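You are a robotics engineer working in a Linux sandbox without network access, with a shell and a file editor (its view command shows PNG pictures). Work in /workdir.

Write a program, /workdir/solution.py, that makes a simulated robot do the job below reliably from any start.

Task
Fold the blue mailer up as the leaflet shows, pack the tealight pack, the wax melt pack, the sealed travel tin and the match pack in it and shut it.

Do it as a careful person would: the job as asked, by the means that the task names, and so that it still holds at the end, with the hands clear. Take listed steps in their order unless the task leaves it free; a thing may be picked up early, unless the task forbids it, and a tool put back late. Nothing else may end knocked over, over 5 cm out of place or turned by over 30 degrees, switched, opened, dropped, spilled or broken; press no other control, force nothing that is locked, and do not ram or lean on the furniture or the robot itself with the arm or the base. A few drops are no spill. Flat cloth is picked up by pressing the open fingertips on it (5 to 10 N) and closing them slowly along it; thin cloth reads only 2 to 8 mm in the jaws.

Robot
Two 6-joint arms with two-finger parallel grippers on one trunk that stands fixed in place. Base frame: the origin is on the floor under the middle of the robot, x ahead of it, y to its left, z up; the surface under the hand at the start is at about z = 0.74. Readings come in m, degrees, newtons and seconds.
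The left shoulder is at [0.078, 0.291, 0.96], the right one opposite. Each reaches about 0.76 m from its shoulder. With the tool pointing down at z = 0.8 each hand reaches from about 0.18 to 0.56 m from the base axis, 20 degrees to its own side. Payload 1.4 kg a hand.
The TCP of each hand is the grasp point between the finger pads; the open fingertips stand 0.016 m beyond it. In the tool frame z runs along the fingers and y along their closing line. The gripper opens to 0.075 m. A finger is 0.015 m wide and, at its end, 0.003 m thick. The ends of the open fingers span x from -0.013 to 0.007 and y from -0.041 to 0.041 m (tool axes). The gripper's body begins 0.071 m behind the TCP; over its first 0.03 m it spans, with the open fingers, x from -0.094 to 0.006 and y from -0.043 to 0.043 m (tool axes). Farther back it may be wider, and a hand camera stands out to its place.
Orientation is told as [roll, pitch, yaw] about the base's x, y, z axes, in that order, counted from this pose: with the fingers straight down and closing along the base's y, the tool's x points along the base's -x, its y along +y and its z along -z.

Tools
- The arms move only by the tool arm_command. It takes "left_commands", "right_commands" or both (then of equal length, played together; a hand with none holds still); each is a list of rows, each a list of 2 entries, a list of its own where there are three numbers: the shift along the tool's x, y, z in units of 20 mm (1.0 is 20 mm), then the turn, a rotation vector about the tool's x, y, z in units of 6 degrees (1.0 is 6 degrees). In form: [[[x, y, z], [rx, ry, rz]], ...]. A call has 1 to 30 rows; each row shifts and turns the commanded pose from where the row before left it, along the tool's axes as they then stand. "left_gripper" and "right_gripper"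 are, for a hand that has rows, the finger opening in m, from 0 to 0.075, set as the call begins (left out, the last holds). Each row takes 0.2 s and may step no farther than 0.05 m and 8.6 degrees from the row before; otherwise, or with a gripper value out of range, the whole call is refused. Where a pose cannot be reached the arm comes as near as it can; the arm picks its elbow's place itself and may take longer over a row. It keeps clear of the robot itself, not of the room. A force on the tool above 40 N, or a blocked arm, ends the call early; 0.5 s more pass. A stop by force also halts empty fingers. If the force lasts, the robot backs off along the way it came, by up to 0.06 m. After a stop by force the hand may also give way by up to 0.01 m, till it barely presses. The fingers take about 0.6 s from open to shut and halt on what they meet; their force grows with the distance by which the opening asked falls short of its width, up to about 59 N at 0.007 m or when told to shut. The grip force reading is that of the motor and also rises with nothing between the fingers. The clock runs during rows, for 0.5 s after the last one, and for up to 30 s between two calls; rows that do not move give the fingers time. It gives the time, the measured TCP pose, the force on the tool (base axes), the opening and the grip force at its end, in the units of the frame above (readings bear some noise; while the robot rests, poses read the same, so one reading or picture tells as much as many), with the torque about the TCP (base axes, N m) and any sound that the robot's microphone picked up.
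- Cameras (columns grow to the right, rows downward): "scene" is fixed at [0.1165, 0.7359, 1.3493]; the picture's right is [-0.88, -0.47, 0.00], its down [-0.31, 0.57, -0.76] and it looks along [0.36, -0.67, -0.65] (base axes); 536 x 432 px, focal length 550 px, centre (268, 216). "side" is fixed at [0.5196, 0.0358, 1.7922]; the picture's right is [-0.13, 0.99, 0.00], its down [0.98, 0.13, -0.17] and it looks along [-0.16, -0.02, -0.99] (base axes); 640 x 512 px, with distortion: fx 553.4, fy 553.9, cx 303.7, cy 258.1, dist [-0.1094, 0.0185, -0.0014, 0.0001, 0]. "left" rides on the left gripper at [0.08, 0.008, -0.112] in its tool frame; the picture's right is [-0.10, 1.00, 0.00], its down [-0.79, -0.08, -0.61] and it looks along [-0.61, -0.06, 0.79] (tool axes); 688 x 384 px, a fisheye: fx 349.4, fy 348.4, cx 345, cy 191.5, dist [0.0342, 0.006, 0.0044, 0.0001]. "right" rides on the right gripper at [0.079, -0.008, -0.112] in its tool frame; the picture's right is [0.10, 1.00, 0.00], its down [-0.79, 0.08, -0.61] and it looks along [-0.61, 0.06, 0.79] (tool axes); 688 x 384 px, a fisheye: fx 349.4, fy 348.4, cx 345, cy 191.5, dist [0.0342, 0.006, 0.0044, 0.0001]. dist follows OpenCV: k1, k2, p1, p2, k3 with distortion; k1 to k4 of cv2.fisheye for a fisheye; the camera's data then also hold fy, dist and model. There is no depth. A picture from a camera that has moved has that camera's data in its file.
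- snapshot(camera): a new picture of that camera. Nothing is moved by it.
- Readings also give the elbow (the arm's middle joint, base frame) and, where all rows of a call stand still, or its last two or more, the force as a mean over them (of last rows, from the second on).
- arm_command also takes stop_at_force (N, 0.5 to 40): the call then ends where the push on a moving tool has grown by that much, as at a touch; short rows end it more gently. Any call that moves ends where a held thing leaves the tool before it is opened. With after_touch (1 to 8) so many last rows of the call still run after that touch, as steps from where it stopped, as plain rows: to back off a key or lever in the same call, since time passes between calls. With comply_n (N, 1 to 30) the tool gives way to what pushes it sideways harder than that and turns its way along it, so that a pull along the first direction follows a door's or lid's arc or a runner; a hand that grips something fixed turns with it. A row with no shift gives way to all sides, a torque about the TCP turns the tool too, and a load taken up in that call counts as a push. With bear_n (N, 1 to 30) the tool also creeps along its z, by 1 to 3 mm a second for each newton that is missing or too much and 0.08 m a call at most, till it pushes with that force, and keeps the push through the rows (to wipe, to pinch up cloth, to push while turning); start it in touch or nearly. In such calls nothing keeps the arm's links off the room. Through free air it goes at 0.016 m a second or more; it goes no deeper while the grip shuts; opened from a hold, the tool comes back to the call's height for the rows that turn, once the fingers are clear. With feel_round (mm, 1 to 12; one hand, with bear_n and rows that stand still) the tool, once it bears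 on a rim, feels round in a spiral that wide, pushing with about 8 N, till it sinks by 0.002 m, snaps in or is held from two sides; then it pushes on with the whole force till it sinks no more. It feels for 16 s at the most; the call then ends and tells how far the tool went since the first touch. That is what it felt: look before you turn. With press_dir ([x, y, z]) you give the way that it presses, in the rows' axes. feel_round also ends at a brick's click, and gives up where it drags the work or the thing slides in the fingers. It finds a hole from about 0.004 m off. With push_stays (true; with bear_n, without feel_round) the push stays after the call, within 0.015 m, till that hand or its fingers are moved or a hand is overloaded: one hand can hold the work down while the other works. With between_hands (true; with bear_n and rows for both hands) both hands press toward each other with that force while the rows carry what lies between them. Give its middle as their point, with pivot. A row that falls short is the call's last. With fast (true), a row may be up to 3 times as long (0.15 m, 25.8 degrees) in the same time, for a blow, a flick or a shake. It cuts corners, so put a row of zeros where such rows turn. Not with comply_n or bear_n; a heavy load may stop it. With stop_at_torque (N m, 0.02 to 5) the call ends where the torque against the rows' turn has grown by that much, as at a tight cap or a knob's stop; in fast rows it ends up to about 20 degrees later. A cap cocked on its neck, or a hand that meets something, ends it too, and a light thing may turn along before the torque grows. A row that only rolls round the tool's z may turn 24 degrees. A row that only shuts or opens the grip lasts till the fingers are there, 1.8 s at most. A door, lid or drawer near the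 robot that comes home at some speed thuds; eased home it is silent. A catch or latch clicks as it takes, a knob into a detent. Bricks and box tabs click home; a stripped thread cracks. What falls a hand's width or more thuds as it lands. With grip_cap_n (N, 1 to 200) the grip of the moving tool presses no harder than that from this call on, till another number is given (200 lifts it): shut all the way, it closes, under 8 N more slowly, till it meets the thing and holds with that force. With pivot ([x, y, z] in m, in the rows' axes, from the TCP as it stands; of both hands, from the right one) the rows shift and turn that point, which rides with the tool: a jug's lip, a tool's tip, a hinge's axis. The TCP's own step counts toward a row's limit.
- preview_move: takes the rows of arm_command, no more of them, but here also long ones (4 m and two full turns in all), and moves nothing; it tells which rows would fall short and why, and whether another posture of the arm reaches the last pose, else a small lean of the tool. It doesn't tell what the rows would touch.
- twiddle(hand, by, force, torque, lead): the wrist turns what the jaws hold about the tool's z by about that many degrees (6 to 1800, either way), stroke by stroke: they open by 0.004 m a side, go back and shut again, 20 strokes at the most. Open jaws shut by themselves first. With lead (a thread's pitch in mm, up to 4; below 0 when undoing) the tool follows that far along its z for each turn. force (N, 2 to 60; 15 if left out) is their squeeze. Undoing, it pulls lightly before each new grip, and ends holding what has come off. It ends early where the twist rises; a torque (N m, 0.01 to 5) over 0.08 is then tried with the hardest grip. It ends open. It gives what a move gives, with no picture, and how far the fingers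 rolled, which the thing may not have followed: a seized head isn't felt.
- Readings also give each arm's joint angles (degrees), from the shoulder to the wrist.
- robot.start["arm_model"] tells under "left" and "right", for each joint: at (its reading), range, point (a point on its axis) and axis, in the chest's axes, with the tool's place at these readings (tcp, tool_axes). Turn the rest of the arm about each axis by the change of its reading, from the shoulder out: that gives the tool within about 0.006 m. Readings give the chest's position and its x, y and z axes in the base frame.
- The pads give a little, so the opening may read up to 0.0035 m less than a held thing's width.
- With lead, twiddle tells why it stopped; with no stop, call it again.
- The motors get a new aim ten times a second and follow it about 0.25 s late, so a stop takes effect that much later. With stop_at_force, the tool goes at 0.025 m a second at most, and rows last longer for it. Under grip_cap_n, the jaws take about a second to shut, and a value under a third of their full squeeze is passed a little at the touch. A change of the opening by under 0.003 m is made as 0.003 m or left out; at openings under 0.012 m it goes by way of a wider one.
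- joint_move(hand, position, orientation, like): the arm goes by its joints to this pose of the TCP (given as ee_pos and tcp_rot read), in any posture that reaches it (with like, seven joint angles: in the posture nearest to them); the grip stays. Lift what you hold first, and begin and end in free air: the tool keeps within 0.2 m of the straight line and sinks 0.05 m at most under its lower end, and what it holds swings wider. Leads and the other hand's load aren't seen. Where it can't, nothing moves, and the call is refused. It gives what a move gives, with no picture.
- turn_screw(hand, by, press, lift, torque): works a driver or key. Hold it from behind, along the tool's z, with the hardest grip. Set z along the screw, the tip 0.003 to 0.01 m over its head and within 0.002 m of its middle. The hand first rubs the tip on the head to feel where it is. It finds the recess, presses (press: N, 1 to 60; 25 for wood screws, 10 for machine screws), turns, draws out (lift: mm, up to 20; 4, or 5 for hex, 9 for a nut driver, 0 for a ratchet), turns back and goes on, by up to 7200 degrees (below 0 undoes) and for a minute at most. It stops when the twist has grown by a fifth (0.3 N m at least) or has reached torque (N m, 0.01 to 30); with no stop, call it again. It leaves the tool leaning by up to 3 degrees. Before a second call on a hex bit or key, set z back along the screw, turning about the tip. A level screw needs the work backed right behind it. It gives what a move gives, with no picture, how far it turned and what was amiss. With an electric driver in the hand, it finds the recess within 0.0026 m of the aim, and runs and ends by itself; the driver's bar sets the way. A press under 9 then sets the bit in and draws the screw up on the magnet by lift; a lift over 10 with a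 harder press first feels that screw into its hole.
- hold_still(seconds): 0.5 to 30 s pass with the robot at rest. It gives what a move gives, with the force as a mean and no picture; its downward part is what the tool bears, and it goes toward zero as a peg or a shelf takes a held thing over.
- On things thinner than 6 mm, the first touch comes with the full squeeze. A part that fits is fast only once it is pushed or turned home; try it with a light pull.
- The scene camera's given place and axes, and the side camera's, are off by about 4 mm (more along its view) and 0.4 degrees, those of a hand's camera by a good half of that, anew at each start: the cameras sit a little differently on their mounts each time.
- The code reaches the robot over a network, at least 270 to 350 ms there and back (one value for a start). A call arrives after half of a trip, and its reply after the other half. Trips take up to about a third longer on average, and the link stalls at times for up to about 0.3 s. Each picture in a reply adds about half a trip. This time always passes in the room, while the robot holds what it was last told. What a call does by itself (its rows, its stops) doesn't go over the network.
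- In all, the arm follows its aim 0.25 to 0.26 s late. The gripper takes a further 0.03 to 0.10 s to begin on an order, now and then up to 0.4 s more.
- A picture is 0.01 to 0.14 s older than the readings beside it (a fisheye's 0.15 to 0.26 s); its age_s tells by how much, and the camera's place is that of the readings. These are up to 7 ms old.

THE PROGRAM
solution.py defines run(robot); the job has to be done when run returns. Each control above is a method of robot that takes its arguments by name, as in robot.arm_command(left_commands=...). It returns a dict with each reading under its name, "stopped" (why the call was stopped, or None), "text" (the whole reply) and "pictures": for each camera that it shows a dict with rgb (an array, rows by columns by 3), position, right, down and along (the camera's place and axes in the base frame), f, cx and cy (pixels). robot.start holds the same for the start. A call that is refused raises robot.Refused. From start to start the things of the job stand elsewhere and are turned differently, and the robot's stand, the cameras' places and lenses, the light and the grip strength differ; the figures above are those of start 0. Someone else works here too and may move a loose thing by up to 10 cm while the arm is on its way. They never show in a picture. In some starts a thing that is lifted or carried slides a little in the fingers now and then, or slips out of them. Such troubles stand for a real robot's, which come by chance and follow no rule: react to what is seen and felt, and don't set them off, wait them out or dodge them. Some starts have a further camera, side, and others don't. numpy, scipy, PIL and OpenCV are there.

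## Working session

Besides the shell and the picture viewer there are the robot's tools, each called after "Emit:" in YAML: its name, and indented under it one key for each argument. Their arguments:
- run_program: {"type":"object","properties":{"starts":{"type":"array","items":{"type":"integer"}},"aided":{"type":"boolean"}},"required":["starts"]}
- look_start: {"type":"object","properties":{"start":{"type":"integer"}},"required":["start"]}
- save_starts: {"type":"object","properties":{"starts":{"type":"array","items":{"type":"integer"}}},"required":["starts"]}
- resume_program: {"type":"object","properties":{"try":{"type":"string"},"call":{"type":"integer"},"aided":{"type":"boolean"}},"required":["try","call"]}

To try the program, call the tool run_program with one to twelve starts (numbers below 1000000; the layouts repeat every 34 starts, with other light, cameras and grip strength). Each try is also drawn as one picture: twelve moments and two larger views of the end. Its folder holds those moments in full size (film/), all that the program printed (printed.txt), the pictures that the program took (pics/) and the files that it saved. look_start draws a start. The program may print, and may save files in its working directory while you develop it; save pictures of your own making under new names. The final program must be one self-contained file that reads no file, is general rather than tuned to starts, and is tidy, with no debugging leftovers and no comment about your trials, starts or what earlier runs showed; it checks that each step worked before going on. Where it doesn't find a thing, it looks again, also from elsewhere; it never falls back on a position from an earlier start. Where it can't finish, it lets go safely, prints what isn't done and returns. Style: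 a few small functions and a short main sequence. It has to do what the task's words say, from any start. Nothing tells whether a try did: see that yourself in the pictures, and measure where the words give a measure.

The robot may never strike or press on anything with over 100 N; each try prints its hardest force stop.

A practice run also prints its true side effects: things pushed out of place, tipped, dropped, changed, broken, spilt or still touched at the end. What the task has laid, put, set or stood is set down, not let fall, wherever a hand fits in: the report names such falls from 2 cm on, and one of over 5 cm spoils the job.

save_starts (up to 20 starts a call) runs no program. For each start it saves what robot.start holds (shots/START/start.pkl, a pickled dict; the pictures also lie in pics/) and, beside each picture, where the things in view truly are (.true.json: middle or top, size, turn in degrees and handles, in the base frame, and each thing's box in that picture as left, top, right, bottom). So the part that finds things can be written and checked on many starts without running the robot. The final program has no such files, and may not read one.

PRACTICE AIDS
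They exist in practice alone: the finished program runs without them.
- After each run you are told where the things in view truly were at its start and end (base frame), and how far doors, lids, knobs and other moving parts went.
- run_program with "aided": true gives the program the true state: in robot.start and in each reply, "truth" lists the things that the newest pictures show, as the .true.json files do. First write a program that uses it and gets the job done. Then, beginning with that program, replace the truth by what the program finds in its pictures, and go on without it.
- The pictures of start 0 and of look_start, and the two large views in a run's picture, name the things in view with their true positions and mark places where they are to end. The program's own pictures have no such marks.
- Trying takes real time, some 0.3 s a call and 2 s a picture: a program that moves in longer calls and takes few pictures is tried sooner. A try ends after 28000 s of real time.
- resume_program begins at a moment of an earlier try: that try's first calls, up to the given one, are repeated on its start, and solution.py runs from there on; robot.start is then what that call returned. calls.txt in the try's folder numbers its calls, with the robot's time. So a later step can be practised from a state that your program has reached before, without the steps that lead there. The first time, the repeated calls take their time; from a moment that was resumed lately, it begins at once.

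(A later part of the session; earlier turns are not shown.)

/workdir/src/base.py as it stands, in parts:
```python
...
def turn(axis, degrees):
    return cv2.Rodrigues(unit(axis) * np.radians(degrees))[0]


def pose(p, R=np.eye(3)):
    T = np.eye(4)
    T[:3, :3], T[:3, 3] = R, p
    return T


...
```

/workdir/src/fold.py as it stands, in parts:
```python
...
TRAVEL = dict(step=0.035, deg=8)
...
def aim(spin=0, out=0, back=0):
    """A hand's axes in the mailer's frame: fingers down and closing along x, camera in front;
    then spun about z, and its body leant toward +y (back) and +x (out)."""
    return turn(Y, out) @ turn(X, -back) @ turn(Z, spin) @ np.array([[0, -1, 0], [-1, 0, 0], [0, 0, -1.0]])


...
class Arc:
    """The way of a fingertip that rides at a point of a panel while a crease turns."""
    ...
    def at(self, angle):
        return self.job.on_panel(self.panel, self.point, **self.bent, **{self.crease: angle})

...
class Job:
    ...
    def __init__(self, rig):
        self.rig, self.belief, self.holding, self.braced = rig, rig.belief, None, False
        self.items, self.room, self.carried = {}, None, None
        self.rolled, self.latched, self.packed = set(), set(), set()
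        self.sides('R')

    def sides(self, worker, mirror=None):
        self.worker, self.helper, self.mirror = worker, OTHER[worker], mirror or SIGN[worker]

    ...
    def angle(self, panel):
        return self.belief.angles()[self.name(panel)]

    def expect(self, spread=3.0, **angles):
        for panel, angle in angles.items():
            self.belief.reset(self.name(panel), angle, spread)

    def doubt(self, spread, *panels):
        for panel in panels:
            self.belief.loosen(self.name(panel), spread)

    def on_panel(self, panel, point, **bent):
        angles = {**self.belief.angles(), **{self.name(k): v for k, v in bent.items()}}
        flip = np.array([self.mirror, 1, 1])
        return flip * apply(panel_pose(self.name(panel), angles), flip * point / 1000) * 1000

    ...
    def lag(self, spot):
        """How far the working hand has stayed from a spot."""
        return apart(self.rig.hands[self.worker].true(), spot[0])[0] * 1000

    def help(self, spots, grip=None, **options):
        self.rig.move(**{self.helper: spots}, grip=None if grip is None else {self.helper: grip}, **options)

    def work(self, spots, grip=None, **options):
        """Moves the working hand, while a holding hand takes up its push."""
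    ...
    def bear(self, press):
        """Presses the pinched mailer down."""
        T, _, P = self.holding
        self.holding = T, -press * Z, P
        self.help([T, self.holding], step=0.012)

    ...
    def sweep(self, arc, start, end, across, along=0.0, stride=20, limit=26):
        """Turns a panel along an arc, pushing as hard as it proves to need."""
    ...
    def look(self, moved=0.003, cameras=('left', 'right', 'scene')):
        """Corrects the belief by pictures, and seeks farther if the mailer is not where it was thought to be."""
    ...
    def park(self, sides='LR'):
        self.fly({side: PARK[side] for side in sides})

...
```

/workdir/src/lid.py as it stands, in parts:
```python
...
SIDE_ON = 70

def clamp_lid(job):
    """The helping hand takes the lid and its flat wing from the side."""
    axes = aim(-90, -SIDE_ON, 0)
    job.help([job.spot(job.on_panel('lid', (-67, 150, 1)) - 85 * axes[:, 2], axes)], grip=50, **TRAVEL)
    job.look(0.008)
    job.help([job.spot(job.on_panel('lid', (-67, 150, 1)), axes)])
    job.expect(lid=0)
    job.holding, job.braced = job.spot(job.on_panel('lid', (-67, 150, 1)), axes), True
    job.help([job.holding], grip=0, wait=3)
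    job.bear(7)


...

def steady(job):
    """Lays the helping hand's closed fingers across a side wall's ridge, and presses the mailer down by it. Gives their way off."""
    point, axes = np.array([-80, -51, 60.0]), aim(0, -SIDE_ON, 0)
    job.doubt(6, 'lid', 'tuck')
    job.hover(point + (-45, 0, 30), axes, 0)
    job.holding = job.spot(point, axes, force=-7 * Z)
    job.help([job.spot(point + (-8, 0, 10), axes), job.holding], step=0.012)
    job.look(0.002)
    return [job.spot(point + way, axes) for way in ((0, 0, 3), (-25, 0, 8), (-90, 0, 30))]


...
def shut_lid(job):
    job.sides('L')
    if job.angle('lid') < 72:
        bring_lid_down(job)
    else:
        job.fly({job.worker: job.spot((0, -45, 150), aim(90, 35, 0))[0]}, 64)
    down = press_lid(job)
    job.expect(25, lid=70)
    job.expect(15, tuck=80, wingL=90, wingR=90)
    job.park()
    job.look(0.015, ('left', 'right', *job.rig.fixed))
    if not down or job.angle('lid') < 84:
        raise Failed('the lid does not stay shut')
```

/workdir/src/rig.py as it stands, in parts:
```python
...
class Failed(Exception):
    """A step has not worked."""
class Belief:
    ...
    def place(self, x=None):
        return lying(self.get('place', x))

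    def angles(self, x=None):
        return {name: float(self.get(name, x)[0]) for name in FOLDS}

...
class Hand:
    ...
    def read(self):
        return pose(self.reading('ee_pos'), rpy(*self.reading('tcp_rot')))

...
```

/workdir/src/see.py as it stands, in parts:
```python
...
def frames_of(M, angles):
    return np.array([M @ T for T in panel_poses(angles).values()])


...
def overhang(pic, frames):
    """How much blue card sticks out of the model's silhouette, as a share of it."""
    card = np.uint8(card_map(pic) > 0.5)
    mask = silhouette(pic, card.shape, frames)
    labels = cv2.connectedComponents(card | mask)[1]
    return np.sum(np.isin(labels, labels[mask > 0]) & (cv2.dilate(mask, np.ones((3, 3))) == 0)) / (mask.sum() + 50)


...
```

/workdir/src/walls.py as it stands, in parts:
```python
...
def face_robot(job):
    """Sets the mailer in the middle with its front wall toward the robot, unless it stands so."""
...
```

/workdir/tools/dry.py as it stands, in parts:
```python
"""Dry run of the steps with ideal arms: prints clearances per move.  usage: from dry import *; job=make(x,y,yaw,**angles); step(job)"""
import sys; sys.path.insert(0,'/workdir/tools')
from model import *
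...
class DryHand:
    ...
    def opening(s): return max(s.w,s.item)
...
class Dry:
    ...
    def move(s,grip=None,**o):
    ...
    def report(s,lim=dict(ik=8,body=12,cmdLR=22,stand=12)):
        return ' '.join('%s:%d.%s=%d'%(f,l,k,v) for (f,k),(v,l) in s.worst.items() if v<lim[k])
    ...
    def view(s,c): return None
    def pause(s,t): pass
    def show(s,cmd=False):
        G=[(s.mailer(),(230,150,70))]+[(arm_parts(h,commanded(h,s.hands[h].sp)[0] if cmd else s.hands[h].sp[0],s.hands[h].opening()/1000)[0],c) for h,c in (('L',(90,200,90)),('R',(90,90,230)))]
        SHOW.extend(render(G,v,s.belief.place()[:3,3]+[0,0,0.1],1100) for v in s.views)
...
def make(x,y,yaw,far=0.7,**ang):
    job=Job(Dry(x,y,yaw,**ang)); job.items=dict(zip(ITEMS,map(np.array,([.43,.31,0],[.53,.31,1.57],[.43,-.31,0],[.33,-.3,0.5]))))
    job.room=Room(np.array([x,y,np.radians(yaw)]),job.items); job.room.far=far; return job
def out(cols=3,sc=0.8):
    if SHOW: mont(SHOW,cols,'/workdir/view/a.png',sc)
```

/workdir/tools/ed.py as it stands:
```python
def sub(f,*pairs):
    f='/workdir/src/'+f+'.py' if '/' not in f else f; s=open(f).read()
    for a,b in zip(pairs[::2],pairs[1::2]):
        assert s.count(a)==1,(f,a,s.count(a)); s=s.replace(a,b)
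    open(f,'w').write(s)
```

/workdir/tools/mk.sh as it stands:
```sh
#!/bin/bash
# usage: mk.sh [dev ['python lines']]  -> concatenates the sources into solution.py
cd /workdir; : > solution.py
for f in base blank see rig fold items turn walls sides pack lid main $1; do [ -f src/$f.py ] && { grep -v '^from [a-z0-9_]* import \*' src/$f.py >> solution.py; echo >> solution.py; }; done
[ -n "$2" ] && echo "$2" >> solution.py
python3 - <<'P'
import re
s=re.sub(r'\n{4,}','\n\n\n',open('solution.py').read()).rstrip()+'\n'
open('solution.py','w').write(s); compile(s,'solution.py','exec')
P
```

```bash
cd /workdir; python3 - <<'E'
import sys,re; sys.path.insert(0,'/workdir/tools')
from ed import sub
s=open('src/lid.py').read()
a=s.index('def clamp_lid'); b=s.index('def steady')
new='''def at_lid(job, lid=0, back=0, press=0):
    """A hand that takes the lid and its flat wing from the side."""
    tilt = turn(X, lid)
    axes = tilt @ aim(-90, -SIDE_ON, 0)
    return job.spot(job.on_panel('lid', (-67, 150, 1), lid=lid) - back * axes[:, 2], axes, force=-press * tilt @ Z)


def at_tuck(job, lid, tuck, back=0):
    """A hand that takes the tuck flap by its edge."""
    axes = turn(X, lid + tuck) @ aim(90, 30, 0)
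    return job.spot(job.on_panel('tuck', (30, 255, 1), lid=lid, tuck=tuck) - back * axes[:, 2], axes)


def check_pinch(job, side, what):
    if not 1.2 < job.rig.hands[side].opening() < 4:
        raise Failed('the %s is not between the fingers' % what)


def clamp_lid(job):
    job.help([at_lid(job, job.angle('lid'), 85)], grip=50, **TRAVEL)
    job.look(0.008)
    job.help([at_lid(job, job.angle('lid'))])
    job.expect(lid=0)
    job.holding, job.braced = at_lid(job), True
    job.help([job.holding], grip=0, wait=3)
    check_pinch(job, job.helper, 'lid')
    job.bear(7)


def fold_wing(job):
    """Sweeps a wing round and squeezes it onto the lid, till it stays folded."""
    arc = Arc(job, 'wing', (118, 164, -2), aim(90, SIDE_ON, 0), pad=31)
    for _ in range(3):
        if job.worker in job.folded:
            return
        start = np.clip(job.angle('wing'), 0, 90) - 38
        job.work([arc.spot(start, shift=(60, -10, 5))], grip=62, **TRAVEL)
        job.look()
        job.work([arc.spot(start), arc.spot(start + 18)])
        job.sweep(arc, start + 23, 130, 3.5)
        job.work([job.spot(arc.at(132) * (1, 0, 1) + (0, 57, 0), arc.axes)], grip=0, wait=3)
        squeezed = 3.7 < job.rig.hands[job.worker].opening() < 12
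        job.work([arc.spot(135)], grip=62, wait=1)
        job.work([arc.spot(a) for a in (116, 97, 78)] + [arc.spot(78, shift=-70 * arc.axes[:, 2])], step=0.015)
        job.expect(8, wing=90) if squeezed else job.expect(30, wing=10)
        job.look()
        if squeezed and job.angle('wing') > 75:
            job.folded.add(job.worker)
    if job.worker not in job.folded:
        raise Failed('a wing of the lid does not stay folded')


def take_tuck(job):
    job.doubt(15, 'tuck')
    above = at_tuck(job, job.angle('lid'), job.angle('tuck'), 65)
    job.work([job.spot((200, 10, 230), aim(90, 45, 0)), above], grip=56, **TRAVEL)
    job.look()
    spot = at_tuck(job, job.angle('lid'), job.angle('tuck'))
    job.work([spot], step=0.015)
    job.work([spot], grip=0, wait=3)
    check_pinch(job, job.worker, 'tuck flap')


def twist_tuck(job):
    """Turns the pinched tuck flap forward, while the clamped lid leans back to spare the wrist."""
    def go(*ends):
        stages = np.linspace(*ends, 6)[1:]
        job.rig.move(**{job.worker: [at_tuck(job, *s) for s in stages], job.helper: [at_lid(job, s[0], press=5) for s in stages]}, step=0.01)
    go((0, job.angle('tuck')), (-26, 104))
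    job.rig.pause(5)
    if job.lag(at_tuck(job, -26, 104)) > 20:
        raise Failed('the tuck flap does not fold')
    go((-26, 104), (0, 58))
    job.expect(3, lid=0, tuck=58)
    job.folded.add('tuck')


def change_hands(job):
    """The hand on the tuck flap holds the mailer from now on."""
    clamp, hold = job.holding, at_tuck(job, job.angle('lid'), job.angle('tuck'))
    job.holding = None
    job.sides(job.helper)
    if clamp:
        job.work([clamp[0]], grip=62, wait=2)
        job.work([clamp[0] @ pose(-0.085 * Z)])
    job.holding, job.braced = hold, True
    job.bear(7)


def let_tuck_go(job):
    T, job.holding, job.braced = job.holding[0], None, False
    job.help([T], step=0.012)
    job.help([T], grip=36, wait=2)
    job.help([T @ pose(-0.07 * Z), job.spot((-200, -40, 170), aim(-60, -30, 0))], deg=8)
    job.doubt(8, 'tuck')


def fold_flaps(job):
    """Folds one wing and the tuck flap while the other, flat wing is held; then that wing, while the tuck flap is held."""
    face_robot(job)
    job.sides('R')
    if 'tuck' not in job.folded:
        clamp_lid(job)
        fold_wing(job)
    take_tuck(job)
    if 'tuck' not in job.folded:
        twist_tuck(job)
    change_hands(job)
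    fold_wing(job)
    let_tuck_go(job)


'''
s=s[:a]+new+s[b:]
open('src/lid.py','w').write(s)
sub('lid','''    job.expect(15, tuck=80, wingL=90, wingR=90)
    job.park()
    job.look(0.015, ('left', 'right', *job.rig.fixed))
    if not down or job.angle('lid') < 84:
''','''    job.expect(15, tuck=80, wingL=90, wingR=90)
    job.park()
    views = job.look(0.015, ('left', 'right', *job.rig.fixed))
    shut = frames_of(job.belief.place(), dict(job.belief.angles(), back=90, lid=90, tuck=90, wingL=90, wingR=90))
    if not down or job.angle('lid') < 84 or sum(overhang(view(job.belief.x), shut) for _, view in views[:2]) > 0.025:
''')
sub('fold',"self.rolled, self.latched, self.packed = set(), set(), set()","self.rolled, self.latched, self.packed, self.folded = set(), set(), set(), set()")
E
cat > /tmp/d12.py <<'E'
import sys; sys.path.insert(0,'/workdir/tools')
from dry import *
import lid
F=dict(back=90,front=90,outerL=90,outerR=90,topL=80,topR=80,innerL=99,innerR=99,fearL=90,fearR=90,bearL=90,bearR=90)
job=make(0.392,0,-90,**F); job.latched={'L','R'}
lid.check_pinch=lambda *a:None
DryHand.opening=lambda s: max(s.w,5)
job.lag=lambda s:0
_at=lid.at_tuck
job.rig.draw={17}
fold_flaps(job); out()
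E
python3 /tmp/d12.py 2>&1 | cut -c1-200
```

```text
 1 clamp_lid:25 
 2 clamp_lid:27 L wingL:rail=7(@0)
 3 clamp_lid:30 L lid:f=1(@0) L wingL:f=1(@0) L wingL:rail=7(@0)
 4 clamp_lid:32 L lid:f=1(@0) L wingL:f=1(@0) L wingL:rail=7(@0)
 5 fold_wing:42 L lid:f=1(@0) L wingL:f=1(@0) L wingL:rail=7(@0)
 6 fold_wing:44 L lid:f=1(@0) L wingL:f=1(@0) L wingL:rail=7(@0) R wingR:f=5(@1)
 7 fold_wing:45 L lid:f=1(@0) L wingL:f=1(@0) L wingL:rail=7(@0) R wingR:f=0(@0)
 8 fold_wing:45 L lid:f=1(@0) L wingL:f=1(@0) L wingL:rail=7(@0) R wingR:f=1(@0)
 9 fold_wing:45 L lid:f=1(@0) L wingL:f=1(@0) L wingL:rail=7(@0) R wingR:f=0(@0)
10 fold_wing:45 L lid:f=1(@0) L wingL:f=1(@0) L wingL:rail=7(@0) R wingR:f=0(@0)
11 fold_wing:45 L lid:f=1(@0) L wingL:f=1(@0) L wingL:rail=7(@0) R wingR:f=0(@0)
12 fold_wing:45 L lid:f=1(@0) L wingL:f=1(@0) L wingL:rail=7(@0) R wingR:f=0(@0)
13 fold_wing:45 L lid:f=1(@0) L wingL:f=1(@0) L wingL:rail=7(@0) R wingR:f=0(@0)
14 fold_wing:45 L lid:f=1(@0) L wingL:f=1(@0) L wingL:rail=7(@0) R wingR:f=0(@0)
15 fold_wing:46 L lid:f=1(@0) L wingL:f=1(@0) L wingL:rail=7(@0) R lid:f=0(@0) R tuck:f=9(@0) R wingR:f=0(@0)
16 fold_wing:48 L lid:f=1(@0) L wingL:f=1(@0) L wingL:rail=7(@0) R wingR:f=0(@0)
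17 fold_wing:49 L lid:f=1(@0) L wingL:f=1(@0) L wingL:rail=7(@0) R wingR:f=8(@0)
18 take_tuck:61 L lid:f=1(@0) L wingL:f=1(@0) L wingL:rail=7(@0) R ik=10(@1)
19 take_tuck:64 L lid:f=1(@0) L wingL:f=1(@0) L wingL:rail=7(@0)
20 take_tuck:65 L lid:f=1(@0) L wingL:f=1(@0) L wingL:rail=7(@0) R tuck:f=1(@0)
21 twist_tuck:74 L lid:f=0(@0) L wingL:f=0(@0) L wingL:rail=7(@0) R lid:f=0(@4) R tuck:f=0(@0) R wingR:f=3(@4) R wingR:rail=3(@4)
22 twist_tuck:78 L lid:f=0(@1) L wingL:f=0(@0) L wingL:rail=7(@2) R lid:f=0(@0) R tuck:f=0(@0)
23 change_hands:89 L wingL:rail=7(@0)
24 change_hands:90 
25 change_hands:92 R tuck:f=1(@0)
26 fold_wing:42 R tuck:f=1(@0)
27 fold_wing:44 L wingL:f=5(@1) R tuck:f=1(@0)
28 fold_wing:45 L wingL:f=0(@0) R tuck:f=1(@0)
29 fold_wing:45 L wingL:f=1(@0) R tuck:f=1(@0)
30 fold_wing:45 L wingL:f=0(@0) R tuck:f=1(@0)
31 fold_wing:45 L wingL:f=0(@0) R tuck:f=1(@0)
32 fold_wing:45 L wingL:f=0(@0) R tuck:f=1(@0)
33 fold_wing:45 L wingL:f=0(@0) R tuck:f=1(@0)
34 fold_wing:45 L wingL:f=0(@0) R tuck:f=1(@0)
35 fold_wing:45 L wingL:f=0(@0) R tuck:f=1(@0)
36 fold_wing:46 L lid:f=0(@0) L tuck:f=9(@0) L wingL:f=0(@0) R tuck:f=1(@0)
37 fold_wing:48 L wingL:f=0(@0) R tuck:f=1(@0)
38 fold_wing:49 L wingL:f=8(@0) R tuck:f=1(@0)
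39 let_tuck_go:97 R tuck:f=1(@0)
40 let_tuck_go:98 
41 let_tuck_go:99 
```

```bash
cd /workdir; python3 - <<'E'
import sys,re; sys.path.insert(0,'/workdir/tools')
from ed import sub
sub('lid','''def at_tuck(job, lid, tuck, back=0):
    """A hand that takes the tuck flap by its edge."""
    axes = turn(X, lid + tuck) @ aim(90, 30, 0)
    return job.spot(job.on_panel('tuck', (30, 255, 1), lid=lid, tuck=tuck) - back * axes[:, 2], axes)
''','''def at_tuck(job, lid, tuck, aside=0):
    """A hand that takes the tuck flap by its edge."""
    return job.spot(job.on_panel('tuck', (20 + aside, 255 + aside / 6, 1), lid=lid, tuck=tuck), turn(X, lid + tuck) @ aim(90, 30, 0))
''','''    above = at_tuck(job, job.angle('lid'), job.angle('tuck'), 65)
    job.work([job.spot((200, 10, 230), aim(90, 45, 0)), above], grip=56, **TRAVEL)
''','''    job.work([job.spot((200, 20, 190), aim(90, 50, 0)), at_tuck(job, job.angle('lid'), job.angle('tuck'), 90)], grip=56, **TRAVEL)
''')
E
cat > /tmp/d12.py <<'E'
import sys; sys.path.insert(0,'/workdir/tools')
from dry import *
import lid
F=dict(back=90,front=90,outerL=90,outerR=90,topL=80,topR=80,innerL=99,innerR=99,fearL=90,fearR=90,bearL=90,bearR=90)
lid.check_pinch=lambda *a:None
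DryHand.opening=lambda s: max(s.w,5)
for p in ((0.392,0,-90),(.404,.012,-93),(.38,.012,-93),(.404,-.012,-87),(.38,-.012,-87)):
    job=make(*p,**F); job.latched={'L','R'}; job.lag=lambda s:0; job.rig.quiet=True
    fold_flaps(job); print(p,job.rig.report(dict(ik=14,body=15,cmdLR=30,stand=20)))
job=make(0.392,0,-90,wingR=92,**F); job.latched={'L','R'}; job.rig.on=False; job.sides('R'); clamp_lid(job); job.work([job.spot((190,20,110),aim(90,70,0))]); job.rig.on=True; take_tuck(job)
for l,t in ((-13,52),(-26,104),(0,58)):
    job.expect(lid=l,tuck=t); job.rig.on=False; job.rig.move(R=[at_tuck(job,l,t)],L=[at_lid(job,l,press=5)]); job.rig.on=True; job.rig.move(R=[at_tuck(job,l,t)],L=[at_lid(job,l,press=5)])
    if t==104: job.rig.show()
out()
E
python3 /tmp/d12.py 2>&1 | cut -c1-200
```

```text
(0.392, 0, -90) 
(0.404, 0.012, -93) 
(0.38, 0.012, -93) 
(0.404, -0.012, -87) 
(0.38, -0.012, -87) 
 6 take_tuck:59 L lid:f=1(@0) L wingL:f=1(@0) L wingL:rail=7(@0)
 7 take_tuck:62 L lid:f=1(@0) L wingL:f=1(@0) L wingL:rail=7(@0)
 8 take_tuck:63 L lid:f=1(@0) L wingL:f=1(@0) L wingL:rail=7(@0) R tuck:f=1(@0)
10 <module>:12 L lid:f=1(@0) L wingL:f=1(@0) L wingL:rail=7(@0) R tuck:f=1(@0)
12 <module>:12 L lid:f=1(@0) L wingL:f=1(@0) L wingL:rail=7(@0) R tuck:f=1(@0)
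14 <module>:12 L lid:f=1(@0) L wingL:f=1(@0) L wingL:rail=7(@0) R tuck:f=1(@0)
```

View /workdir/view/a.png

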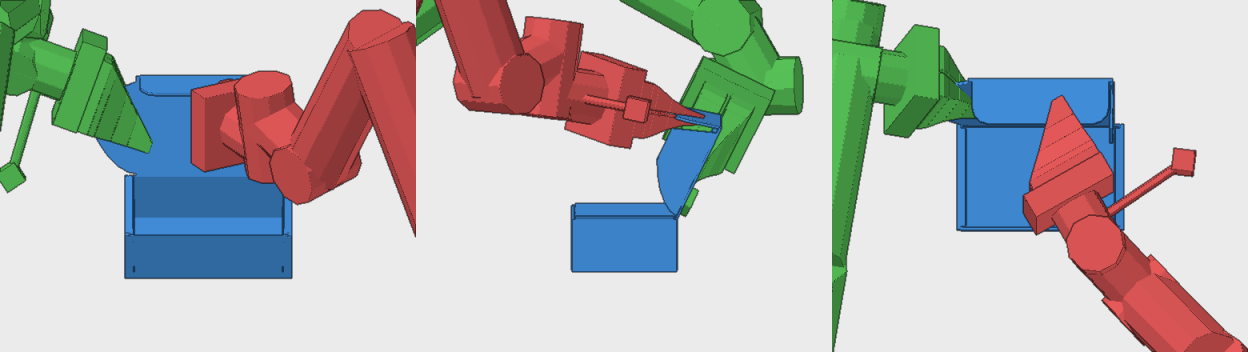

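```bash
cd /workdir; tools/mk.sh dev 'DEV.retry=True; DEV.peeks=("pause",)'; cp -r src old/src_069
```

```text
(no output)
```

Emit:
run_program:
  starts: [1,7,15,17,19,20,21,22,23,25,27,28]
  aided: true

```text
start 1: the program ran to its end; ended at 987 s after 555 calls; force stops 0; side effects: none; picture: runs/069_start1/film.png
truly, at the start (base frame, m): blue mailer middle [0.404, 0.16, 0.741], turned 165.0 degrees; tealight pack middle [0.368, 0.424, 0.749], turned -6.0 degrees; blue mailer inside top [0.403, 0.156, 0.743], turned 165.0 degrees; wax melt pack middle [0.461, 0.346, 0.749], turned -92.0 degrees; sealed travel tin middle [0.395, -0.284, 0.75], turned 174.0 degrees; match pack middle [0.491, -0.186, 0.748], turned -36.0 degrees; blue mailer right front ear middle [0.315, 0.274, 0.741], turned to -0.0 degrees (shut 90.0, open 0.0); blue mailer front wall middle [0.427, 0.245, 0.741], turned to 0.0 degrees (shut 90.0, open 0.0); blue mailer right outer wall middle [0.286, 0.192, 0.741], turned to -0.0 degrees (shut 90.0, open 0.0); blue mailer right lid wing middle [0.258, 0.018, 0.741], turned to 0.0 degrees (shut 90.0, open 0.0); blue mailer right wall top middle [0.255, 0.201, 0.741], turned to 0.0 degrees (shut 90.0, open 0.0); blue mailer lid middle [0.358, -0.008, 0.741], turned to -0.0 degrees (shut 90.0, open 0.0); blue mailer tuck flap middle [0.337, -0.088, 0.741], turned to -0.0 degrees (shut 90.0, open 0.0); blue mailer right inner wall middle [0.224, 0.209, 0.741], turned to 0.0 degrees (shut 90.0, open 0.0); blue mailer left front ear middle [0.539, 0.213, 0.741], turned to -0.0 degrees (shut 90.0, open 0.0); blue mailer right back ear middle [0.27, 0.107, 0.741], turned to 0.0 degrees (shut 90.0, open 0.0)
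truly, at the end (base frame, m): blue votive cup middle [0.34, -0.46, 0.766], turned -90.0 degrees; white votive cup middle [0.44, -0.46, 0.766], turned -90.0 degrees; blue mailer left wall top middle [0.399, 0.099, 0.8], turned to 80.4 degrees (shut 90.0, open 0.0); green votive cup middle [0.34, -0.56, 0.766], turned -90.0 degrees; blue mailer left outer wall middle [0.399, 0.103, 0.771], turned to 89.6 degrees (shut 90.0, open 0.0); blue mailer left inner wall middle [0.399, 0.096, 0.772], turned to 98.8 degrees (shut 90.0, open 0.0); blue mailer left lid wing middle [0.399, 0.091, 0.776], turned to 91.3 degrees (shut 90.0, open 0.0); blue mailer right wall top middle [0.403, -0.081, 0.8], turned to 80.9 degrees (shut 90.0, open 0.0); blue mailer right outer wall middle [0.403, -0.084, 0.771], turned to 89.6 degrees (shut 90.0, open 0.0); blue mailer right inner wall middle [0.403, -0.077, 0.772], turned to 98.3 degrees (shut 90.0, open 0.0); blue mailer right lid wing middle [0.403, -0.072, 0.776], turned to 91.0 degrees (shut 90.0, open 0.0); red votive cup middle [0.44, -0.56, 0.766], turned -90.0 degrees; blue mailer front wall middle [0.342, 0.008, 0.77], turned to 89.2 degrees (shut 90.0, open 0.0); blue mailer tuck flap middle [0.345, 0.008, 0.769], turned to 88.5 degrees (shut 90.0, open 0.0); blue mailer lid middle [0.401, 0.009, 0.797], turned to 91.1 degrees (shut 90.0, open 0.0); blue mailer back wall middle [0.459, 0.011, 0.771], turned to 91.2 degrees (shut 90.0, open 0.0)
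truly, parts that move: blue mailer right front ear turns from 90 (shut) to 0 (open) degrees: -0 at the start, -27.9 to 166.7 on the way, 89.5 at the end; blue mailer front wall turns from 90 (shut) to 0 (open) degrees: 0 at the start, 0 to 146.7 on the way, 89.2 at the end; blue mailer right outer wall turns from 90 (shut) to 0 (open) degrees: -0 at the start, -1.2 to 90.6 on the way, 89.6 at the end; blue mailer right lid wing turns from 90 (shut) to 0 (open) degrees: 0 at the start, 0 to 172 on the way, 91 at the end; blue mailer right wall top turns from 90 (shut) to 0 (open) degrees: 0 at the start, 0 to 99 on the way, 80.9 at the end; blue mailer lid turns from 90 (shut) to 0 (open) degrees: -0 at the start, -18.3 to 91.1 on the way, 91.1 at the end; blue mailer tuck flap turns from 90 (shut) to 0 (open) degrees: -0 at the start, -3.4 to 120.2 on the way, 88.5 at the end; blue mailer right inner wall turns from 90 (shut) to 0 (open) degrees: 0 at the start, 0 to 110 on the way, 98.3 at the end
retry at 316 c173: a hand could not get to its place
END 982.6

start 7: the program ran to its end; ended at 925 s after 528 calls; force stops 0; side effects: none; picture: runs/069_start7/film.png
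truly, at the start (base frame, m): blue mailer middle [0.429, 0.11, 0.741], turned -119.0 degrees; tealight pack middle [0.348, 0.393, 0.749], turned -66.0 degrees; blue mailer inside top [0.433, 0.108, 0.743], turned -119.0 degrees; wax melt pack middle [0.631, 0.334, 0.749], turned -49.0 degrees; sealed travel tin middle [0.519, -0.223, 0.75], turned 86.0 degrees; match pack middle [0.7, -0.176, 0.748], turned -47.0 degrees; blue mailer left front ear middle [0.409, 0.254, 0.741], turned to -0.0 degrees (shut 90.0, open 0.0); blue mailer front wall middle [0.352, 0.153, 0.741], turned to 0.0 degrees (shut 90.0, open 0.0); blue mailer left outer wall middle [0.488, 0.218, 0.741], turned to -0.0 degrees (shut 90.0, open 0.0); blue mailer left wall top middle [0.503, 0.246, 0.741], turned to 0.0 degrees (shut 90.0, open 0.0); blue mailer left inner wall middle [0.519, 0.274, 0.741], turned to 0.0 degrees (shut 90.0, open 0.0); blue mailer left back ear middle [0.561, 0.171, 0.741], turned to 0.0 degrees (shut 90.0, open 0.0); blue mailer right front ear middle [0.297, 0.05, 0.741], turned to -0.0 degrees (shut 90.0, open 0.0); blue votive cup middle [0.44, -0.46, 0.766], turned -90.0 degrees; blue mailer back wall middle [0.506, 0.068, 0.741], turned to -0.0 degrees (shut 90.0, open 0.0); blue mailer right outer wall middle [0.37, 0.003, 0.741], turned to -0.0 degrees (shut 90.0, open 0.0)
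truly, at the end (base frame, m): blue votive cup middle [0.44, -0.46, 0.766], turned -90.0 degrees; blue mailer left wall top middle [0.41, 0.088, 0.8], turned to 80.1 degrees (shut 90.0, open 0.0); blue mailer right wall top middle [0.408, -0.093, 0.8], turned to 81.1 degrees (shut 90.0, open 0.0); blue mailer left outer wall middle [0.41, 0.091, 0.771], turned to 89.6 degrees (shut 90.0, open 0.0); blue mailer right outer wall middle [0.408, -0.096, 0.771], turned to 89.6 degrees (shut 90.0, open 0.0); blue mailer left inner wall middle [0.41, 0.084, 0.772], turned to 99.0 degrees (shut 90.0, open 0.0); blue mailer right inner wall middle [0.408, -0.089, 0.772], turned to 98.1 degrees (shut 90.0, open 0.0); blue mailer right lid wing middle [0.408, -0.084, 0.776], turned to 90.7 degrees (shut 90.0, open 0.0); green votive cup middle [0.44, -0.56, 0.766], turned -90.0 degrees; white votive cup middle [0.54, -0.46, 0.766], turned -90.0 degrees; blue mailer front wall middle [0.35, -0.002, 0.77], turned to 89.2 degrees (shut 90.0, open 0.0); blue mailer lid middle [0.41, -0.002, 0.797], turned to 91.0 degrees (shut 90.0, open 0.0); red votive cup middle [0.54, -0.56, 0.766], turned -90.0 degrees; blue mailer back wall middle [0.468, -0.003, 0.771], turned to 91.3 degrees (shut 90.0, open 0.0)
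truly, parts that move: blue mailer left front ear turns from 90 (shut) to 0 (open) degrees: -0 at the start, -25 to 167.1 on the way, 89.5 at the end; blue mailer front wall turns from 90 (shut) to 0 (open) degrees: 0 at the start, 0 to 145.7 on the way, 89.2 at the end; blue mailer left outer wall turns from 90 (shut) to 0 (open) degrees: -0 at the start, -0 to 90.6 on the way, 89.6 at the end; blue mailer left wall top turns from 90 (shut) to 0 (open) degrees: 0 at the start, 0 to 99 on the way, 80.1 at the end; blue mailer left inner wall turns from 90 (shut) to 0 (open) degrees: 0 at the start, 0 to 111 on the way, 99 at the end; blue mailer left back ear turns from 90 (shut) to 0 (open) degrees: 0 at the start, -28.9 to 172 on the way, 89.5 at the end; blue mailer right front ear turns from 90 (shut) to 0 (open) degrees: -0 at the start, -25 to 166.2 on the way, 89.5 at the end; blue mailer back wall turns from 90 (shut) to 0 (open) degrees: -0 at the start, -0 to 147.2 on the way, 91.3 at the end
END 920.4

start 15: the program ran to its end; ended at 900 s after 500 calls; force stops 0; side effects: none; picture: runs/069_start15/film.png
truly, at the start (base frame, m): blue mailer middle [0.332, 0.031, 0.741], turned -70.0 degrees; tealight pack middle [0.26, 0.362, 0.749], turned -40.0 degrees; blue mailer inside top [0.335, 0.033, 0.743], turned -70.0 degrees; wax melt pack middle [0.499, 0.404, 0.749], turned -24.0 degrees; sealed travel tin middle [0.223, -0.194, 0.75], turned 177.0 degrees; match pack middle [0.513, -0.137, 0.748], turned 132.0 degrees; blue mailer front wall middle [0.249, 0.002, 0.741], turned to 0.0 degrees (shut 90.0, open 0.0); blue mailer right front ear middle [0.289, -0.107, 0.741], turned to -0.0 degrees (shut 90.0, open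 0.0); blue mailer right outer wall middle [0.373, -0.084, 0.741], turned to -0.0 degrees (shut 90.0, open 0.0); blue mailer right wall top middle [0.384, -0.115, 0.741], turned to 0.0 degrees (shut 90.0, open 0.0); blue mailer left front ear middle [0.211, 0.111, 0.741], turned to -0.0 degrees (shut 90.0, open 0.0); blue mailer right inner wall middle [0.395, -0.144, 0.741], turned to 0.0 degrees (shut 90.0, open 0.0); blue mailer back wall middle [0.415, 0.061, 0.741], turned to -0.0 degrees (shut 90.0, open 0.0); blue mailer right back ear middle [0.452, -0.049, 0.741], turned to 0.0 degrees (shut 90.0, open 0.0); blue mailer left outer wall middle [0.29, 0.147, 0.741], turned to -0.0 degrees (shut 90.0, open 0.0); blue mailer left inner wall middle [0.269, 0.207, 0.741], turned to 0.0 degrees (shut 90.0, open 0.0)
truly, at the end (base frame, m): blue votive cup middle [0.29, -0.46, 0.766], turned -90.0 degrees; white votive cup middle [0.39, -0.46, 0.766], turned -90.0 degrees; green votive cup middle [0.29, -0.56, 0.766], turned -90.0 degrees; blue mailer left wall top middle [0.409, 0.09, 0.8], turned to 80.8 degrees (shut 90.0, open 0.0); blue mailer right wall top middle [0.419, -0.09, 0.8], turned to 82.0 degrees (shut 90.0, open 0.0); blue mailer left outer wall middle [0.408, 0.094, 0.771], turned to 89.6 degrees (shut 90.0, open 0.0); red votive cup middle [0.39, -0.56, 0.766], turned -90.0 degrees; blue mailer left inner wall middle [0.409, 0.087, 0.772], turned to 98.4 degrees (shut 90.0, open 0.0); blue mailer right outer wall middle [0.419, -0.093, 0.771], turned to 89.6 degrees (shut 90.0, open 0.0); blue mailer right inner wall middle [0.418, -0.086, 0.772], turned to 97.2 degrees (shut 90.0, open 0.0); blue mailer front wall middle [0.354, -0.003, 0.77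], turned to 89.2 degrees (shut 90.0, open 0.0); blue mailer tuck flap middle [0.357, -0.003, 0.769], turned to 88.5 degrees (shut 90.0, open 0.0); blue mailer lid middle [0.414, 0.0, 0.797], turned to 91.1 degrees (shut 90.0, open 0.0); blue mailer back wall middle [0.472, 0.003, 0.771], turned to 91.2 degrees (shut 90.0, open 0.0)
truly, parts that move: blue mailer front wall turns from 90 (shut) to 0 (open) degrees: 0 at the start, 0 to 147.7 on the way, 89.2 at the end; blue mailer right front ear turns from 90 (shut) to 0 (open) degrees: -0 at the start, -30.3 to 166.6 on the way, 89.5 at the end; blue mailer right outer wall turns from 90 (shut) to 0 (open) degrees: -0 at the start, -0 to 90.7 on the way, 89.6 at the end; blue mailer right wall top turns from 90 (shut) to 0 (open) degrees: 0 at the start, 0 to 99.1 on the way, 82 at the end; blue mailer left front ear turns from 90 (shut) to 0 (open) degrees: -0 at the start, -30.3 to 166.5 on the way, 89.5 at the end; blue mailer right inner wall turns from 90 (shut) to 0 (open) degrees: 0 at the start, 0 to 110.8 on the way, 97.2 at the end; blue mailer back wall turns from 90 (shut) to 0 (open) degrees: -0 at the start, -0 to 149.3 on the way, 91.2 at the end; blue mailer right back ear turns from 90 (shut) to 0 (open) degrees: 0 at the start, -38.6 to 172 on the way, 89.5 at the end
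END 894.9

start 17: the program ran to its end; ended at 921 s after 479 calls; force stops 0; side effects: none; picture: runs/069_start17/film.png
truly, at the start (base frame, m): blue mailer middle [0.467, 0.113, 0.741], turned 143.0 degrees; tealight pack middle [0.328, 0.418, 0.749], turned -115.0 degrees; blue mailer inside top [0.465, 0.11, 0.743], turned 143.0 degrees; wax melt pack middle [0.485, 0.424, 0.749], turned -109.0 degrees; sealed travel tin middle [0.529, -0.127, 0.75], turned 118.0 degrees; match pack middle [0.51, -0.228, 0.748], turned -20.0 degrees; blue mailer right wall top middle [0.343, 0.206, 0.741], turned to 0.0 degrees (shut 90.0, open 0.0); blue mailer right inner wall middle [0.317, 0.225, 0.741], turned to 0.0 degrees (shut 90.0, open 0.0); blue mailer right outer wall middle [0.369, 0.186, 0.741], turned to -0.0 degrees (shut 90.0, open 0.0); blue mailer right front ear middle [0.426, 0.252, 0.741], turned to -0.0 degrees (shut 90.0, open 0.0); blue votive cup middle [0.39, -0.41, 0.766], turned -90.0 degrees; blue mailer right back ear middle [0.322, 0.113, 0.741], turned to 0.0 degrees (shut 90.0, open 0.0); green votive cup middle [0.39, -0.51, 0.766], turned -90.0 degrees; blue mailer front wall middle [0.519, 0.184, 0.741], turned to 0.0 degrees (shut 90.0, open 0.0); white votive cup middle [0.49, -0.41, 0.766], turned -90.0 degrees; blue mailer back wall middle [0.415, 0.042, 0.741], turned to -0.0 degrees (shut 90.0, open 0.0)
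truly, at the end (base frame, m): blue mailer middle [0.431, 0.004, 0.741], turned -89.0 degrees; tealight pack middle [0.328, 0.418, 0.749], turned -115.0 degrees; blue mailer inside top [0.435, 0.004, 0.743], turned -89.0 degrees; wax melt pack middle [0.485, 0.424, 0.749], turned -109.0 degrees; sealed travel tin middle [0.52, -0.303, 0.75], turned 115.0 degrees; match pack middle [0.426, -0.3, 0.748], turned -1.0 degrees; blue votive cup middle [0.39, -0.41, 0.766], turned -90.0 degrees; green votive cup middle [0.39, -0.51, 0.766], turned -90.0 degrees; blue mailer left inner wall middle [0.428, 0.19, 0.743], turned to 1.1 degrees (shut 90.0, open 0.0); white votive cup middle [0.49, -0.41, 0.766], turned -90.0 degrees; blue mailer right wall top middle [0.433, -0.127, 0.789], turned to 33.5 degrees (shut 90.0, open 0.0); blue mailer left wall top middle [0.428, 0.159, 0.742], turned to 1.0 degrees (shut 90.0, open 0.0); blue mailer right inner wall middle [0.432, -0.102, 0.804], turned to 73.0 degrees (shut 90.0, open 0.0); blue mailer left front ear middle [0.392, 0.09, 0.773], turned to 96.5 degrees (shut 90.0, open 0.0); blue mailer right front ear middle [0.395, -0.087, 0.773], turned to 89.9 degrees (shut 90.0, open 0.0); blue mailer left outer wall middle [0.429, 0.126, 0.742], turned to 0.1 degrees (shut 90.0, open 0.0)
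truly, parts that move: blue mailer right wall top turns from 90 (shut) to 0 (open) degrees: 0 at the start, -0.5 to 60.8 on the way, 33.5 at the end; blue mailer right inner wall turns from 90 (shut) to 0 (open) degrees: 0 at the start, 0 to 124.2 on the way, 73 at the end; blue mailer right outer wall turns from 90 (shut) to 0 (open) degrees: -0 at the start, -0 to 91.1 on the way, 49.8 at the end; blue mailer right front ear turns from 90 (shut) to 0 (open) degrees: -0 at the start, -14.9 to 165.3 on the way, 89.9 at the end; blue mailer right back ear turns from 90 (shut) to 0 (open) degrees: 0 at the start, -26 to 103 on the way, 80.3 at the end; blue mailer front wall turns from 90 (shut) to 0 (open) degrees: 0 at the start, 0 to 142.3 on the way, 81.8 at the end; blue mailer back wall turns from 90 (shut) to 0 (open) degrees: -0 at the start, -0 to 145.6 on the way, 82.3 at the end; blue mailer tuck flap turns from 90 (shut) to 0 (open) degrees: -0 at the start, -0 to 6.2 on the way, 0.4 at the end
retry at 77 c48: a hand could not get to its place
retry at 501 c273: the jaws do not get down over a side wall
retry at 631 c335: a side wall does not click home
retry at 758 c397: a side wall does not click home
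retry at 897 c465: a side wall does not click home
FAILED in fold_sides at 919.1 a side wall does not click home

start 19: the program ran to its end; ended at 896 s after 508 calls; force stops 0; side effects: none; picture: runs/069_start19/film.png
truly, at the start (base frame, m): blue mailer middle [0.397, 0.087, 0.741], turned -106.0 degrees; tealight pack middle [0.344, 0.455, 0.749], turned -151.0 degrees; blue mailer inside top [0.401, 0.086, 0.743], turned -106.0 degrees; wax melt pack middle [0.518, 0.357, 0.749], turned -31.0 degrees; sealed travel tin middle [0.404, -0.272, 0.75], turned -46.0 degrees; match pack middle [0.581, -0.243, 0.748], turned -83.0 degrees; blue mailer right inner wall middle [0.346, -0.093, 0.741], turned to 0.0 degrees (shut 90.0, open 0.0); blue mailer right wall top middle [0.355, -0.062, 0.741], turned to 0.0 degrees (shut 90.0, open 0.0); blue mailer right outer wall middle [0.364, -0.031, 0.741], turned to -0.0 degrees (shut 90.0, open 0.0); blue mailer right front ear middle [0.282, -0.001, 0.741], turned to -0.0 degrees (shut 90.0, open 0.0); blue mailer right back ear middle [0.449, -0.048, 0.741], turned to 0.0 degrees (shut 90.0, open 0.0); blue mailer left front ear middle [0.346, 0.222, 0.741], turned to -0.0 degrees (shut 90.0, open 0.0); blue mailer front wall middle [0.313, 0.111, 0.741], turned to 0.0 degrees (shut 90.0, open 0.0); blue mailer right lid wing middle [0.538, -0.06, 0.741], turned to 0.0 degrees (shut 90.0, open 0.0); blue mailer back wall middle [0.482, 0.063, 0.741], turned to -0.0 degrees (shut 90.0, open 0.0); blue mailer left outer wall middle [0.431, 0.205, 0.741], turned to -0.0 degrees (shut 90.0, open 0.0)
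truly, at the end (base frame, m): blue mailer middle [0.414, 0.007, 0.741], turned -92.0 degrees; blue votive cup middle [0.39, -0.41, 0.766], turned -90.0 degrees; green votive cup middle [0.39, -0.51, 0.766], turned -90.0 degrees; white votive cup middle [0.49, -0.41, 0.766], turned -90.0 degrees; blue mailer left wall top middle [0.417, 0.097, 0.8], turned to 80.8 degrees (shut 90.0, open 0.0); blue mailer right wall top middle [0.411, -0.083, 0.8], turned to 81.2 degrees (shut 90.0, open 0.0); blue mailer left outer wall middle [0.417, 0.101, 0.771], turned to 89.6 degrees (shut 90.0, open 0.0); blue mailer left inner wall middle [0.417, 0.094, 0.772], turned to 98.4 degrees (shut 90.0, open 0.0); blue mailer right outer wall middle [0.411, -0.086, 0.771], turned to 89.6 degrees (shut 90.0, open 0.0); blue mailer right inner wall middle [0.411, -0.079, 0.772], turned to 98.1 degrees (shut 90.0, open 0.0); red votive cup middle [0.49, -0.51, 0.766], turned -90.0 degrees; blue mailer front wall middle [0.354, 0.009, 0.77], turned to 89.2 degrees (shut 90.0, open 0.0); blue mailer tuck flap middle [0.357, 0.009, 0.769], turned to 88.5 degrees (shut 90.0, open 0.0); blue mailer lid middle [0.414, 0.007, 0.797], turned to 91.0 degrees (shut 90.0, open 0.0); blue mailer back wall middle [0.472, 0.005, 0.771], turned to 91.3 degrees (shut 90.0, open 0.0)
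truly, parts that move: blue mailer right inner wall turns from 90 (shut) to 0 (open) degrees: 0 at the start, 0 to 110.5 on the way, 98.1 at the end; blue mailer right wall top turns from 90 (shut) to 0 (open) degrees: 0 at the start, 0 to 98.9 on the way, 81.2 at the end; blue mailer right outer wall turns from 90 (shut) to 0 (open) degrees: -0 at the start, -0 to 90.7 on the way, 89.6 at the end; blue mailer right front ear turns from 90 (shut) to 0 (open) degrees: -0 at the start, -33.8 to 166.9 on the way, 89.5 at the end; blue mailer right back ear turns from 90 (shut) to 0 (open) degrees: 0 at the start, -33.7 to 172 on the way, 89.5 at the end; blue mailer left front ear turns from 90 (shut) to 0 (open) degrees: -0 at the start, -33.8 to 166.9 on the way, 89.5 at the end; blue mailer front wall turns from 90 (shut) to 0 (open) degrees: 0 at the start, 0 to 148.6 on the way, 89.2 at the end; blue mailer right lid wing turns from 90 (shut) to 0 (open) degrees: 0 at the start, 0 to 172 on the way, 91.5 at the end
END 891.8

start 20: the program ran to its end; ended at 890 s after 510 calls; force stops 0; side effects: none; picture: runs/069_start20/film.png
truly, at the start (base frame, m): blue mailer middle [0.376, -0.058, 0.741], turned -92.0 degrees; tealight pack middle [0.576, 0.241, 0.749], turned 143.0 degrees; blue mailer inside top [0.38, -0.059, 0.743], turned -92.0 degrees; wax melt pack middle [0.363, 0.236, 0.749], turned 89.0 degrees; sealed travel tin middle [0.611, -0.248, 0.75], turned -15.0 degrees; match pack middle [0.514, -0.335, 0.748], turned 168.0 degrees; blue mailer left front ear middle [0.294, 0.061, 0.741], turned to -0.0 degrees (shut 90.0, open 0.0); blue mailer left inner wall middle [0.383, 0.128, 0.741], turned to 0.0 degrees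 (shut 90.0, open 0.0); blue mailer left wall top middle [0.382, 0.096, 0.741], turned to 0.0 degrees (shut 90.0, open 0.0); blue mailer left outer wall middle [0.381, 0.064, 0.741], turned to -0.0 degrees (shut 90.0, open 0.0); blue mailer left back ear middle [0.467, 0.055, 0.741], turned to 0.0 degrees (shut 90.0, open 0.0); blue mailer front wall middle [0.289, -0.055, 0.741], turned to 0.0 degrees (shut 90.0, open 0.0); blue votive cup middle [0.39, -0.61, 0.766], turned -90.0 degrees; blue mailer back wall middle [0.465, -0.061, 0.741], turned to -0.0 degrees (shut 90.0, open 0.0); blue mailer left lid wing middle [0.556, 0.039, 0.741], turned to 0.0 degrees (shut 90.0, open 0.0); blue mailer right front ear middle [0.286, -0.171, 0.741], turned to -0.0 degrees (shut 90.0, open 0.0)
truly, at the end (base frame, m): blue mailer left wall top middle [0.412, 0.097, 0.8], turned to 80.4 degrees (shut 90.0, open 0.0); blue mailer left outer wall middle [0.412, 0.101, 0.771], turned to 89.6 degrees (shut 90.0, open 0.0); blue mailer right wall top middle [0.408, -0.083, 0.8], turned to 80.5 degrees (shut 90.0, open 0.0); blue mailer left inner wall middle [0.412, 0.094, 0.772], turned to 98.8 degrees (shut 90.0, open 0.0); blue mailer right outer wall middle [0.408, -0.086, 0.771], turned to 89.6 degrees (shut 90.0, open 0.0); blue mailer right inner wall middle [0.408, -0.079, 0.772], turned to 98.7 degrees (shut 90.0, open 0.0); blue votive cup middle [0.39, -0.61, 0.766], turned -90.0 degrees; blue mailer front wall middle [0.351, 0.008, 0.77], turned to 89.1 degrees (shut 90.0, open 0.0); blue mailer lid middle [0.411, 0.007, 0.797], turned to 91.0 degrees (shut 90.0, open 0.0); white votive cup middle [0.49, -0.61, 0.766], turned -90.0 degrees; blue mailer back wall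 middle [0.469, 0.006, 0.771], turned to 91.3 degrees (shut 90.0, open 0.0); green votive cup middle [0.39, -0.71, 0.766], turned -90.0 degrees
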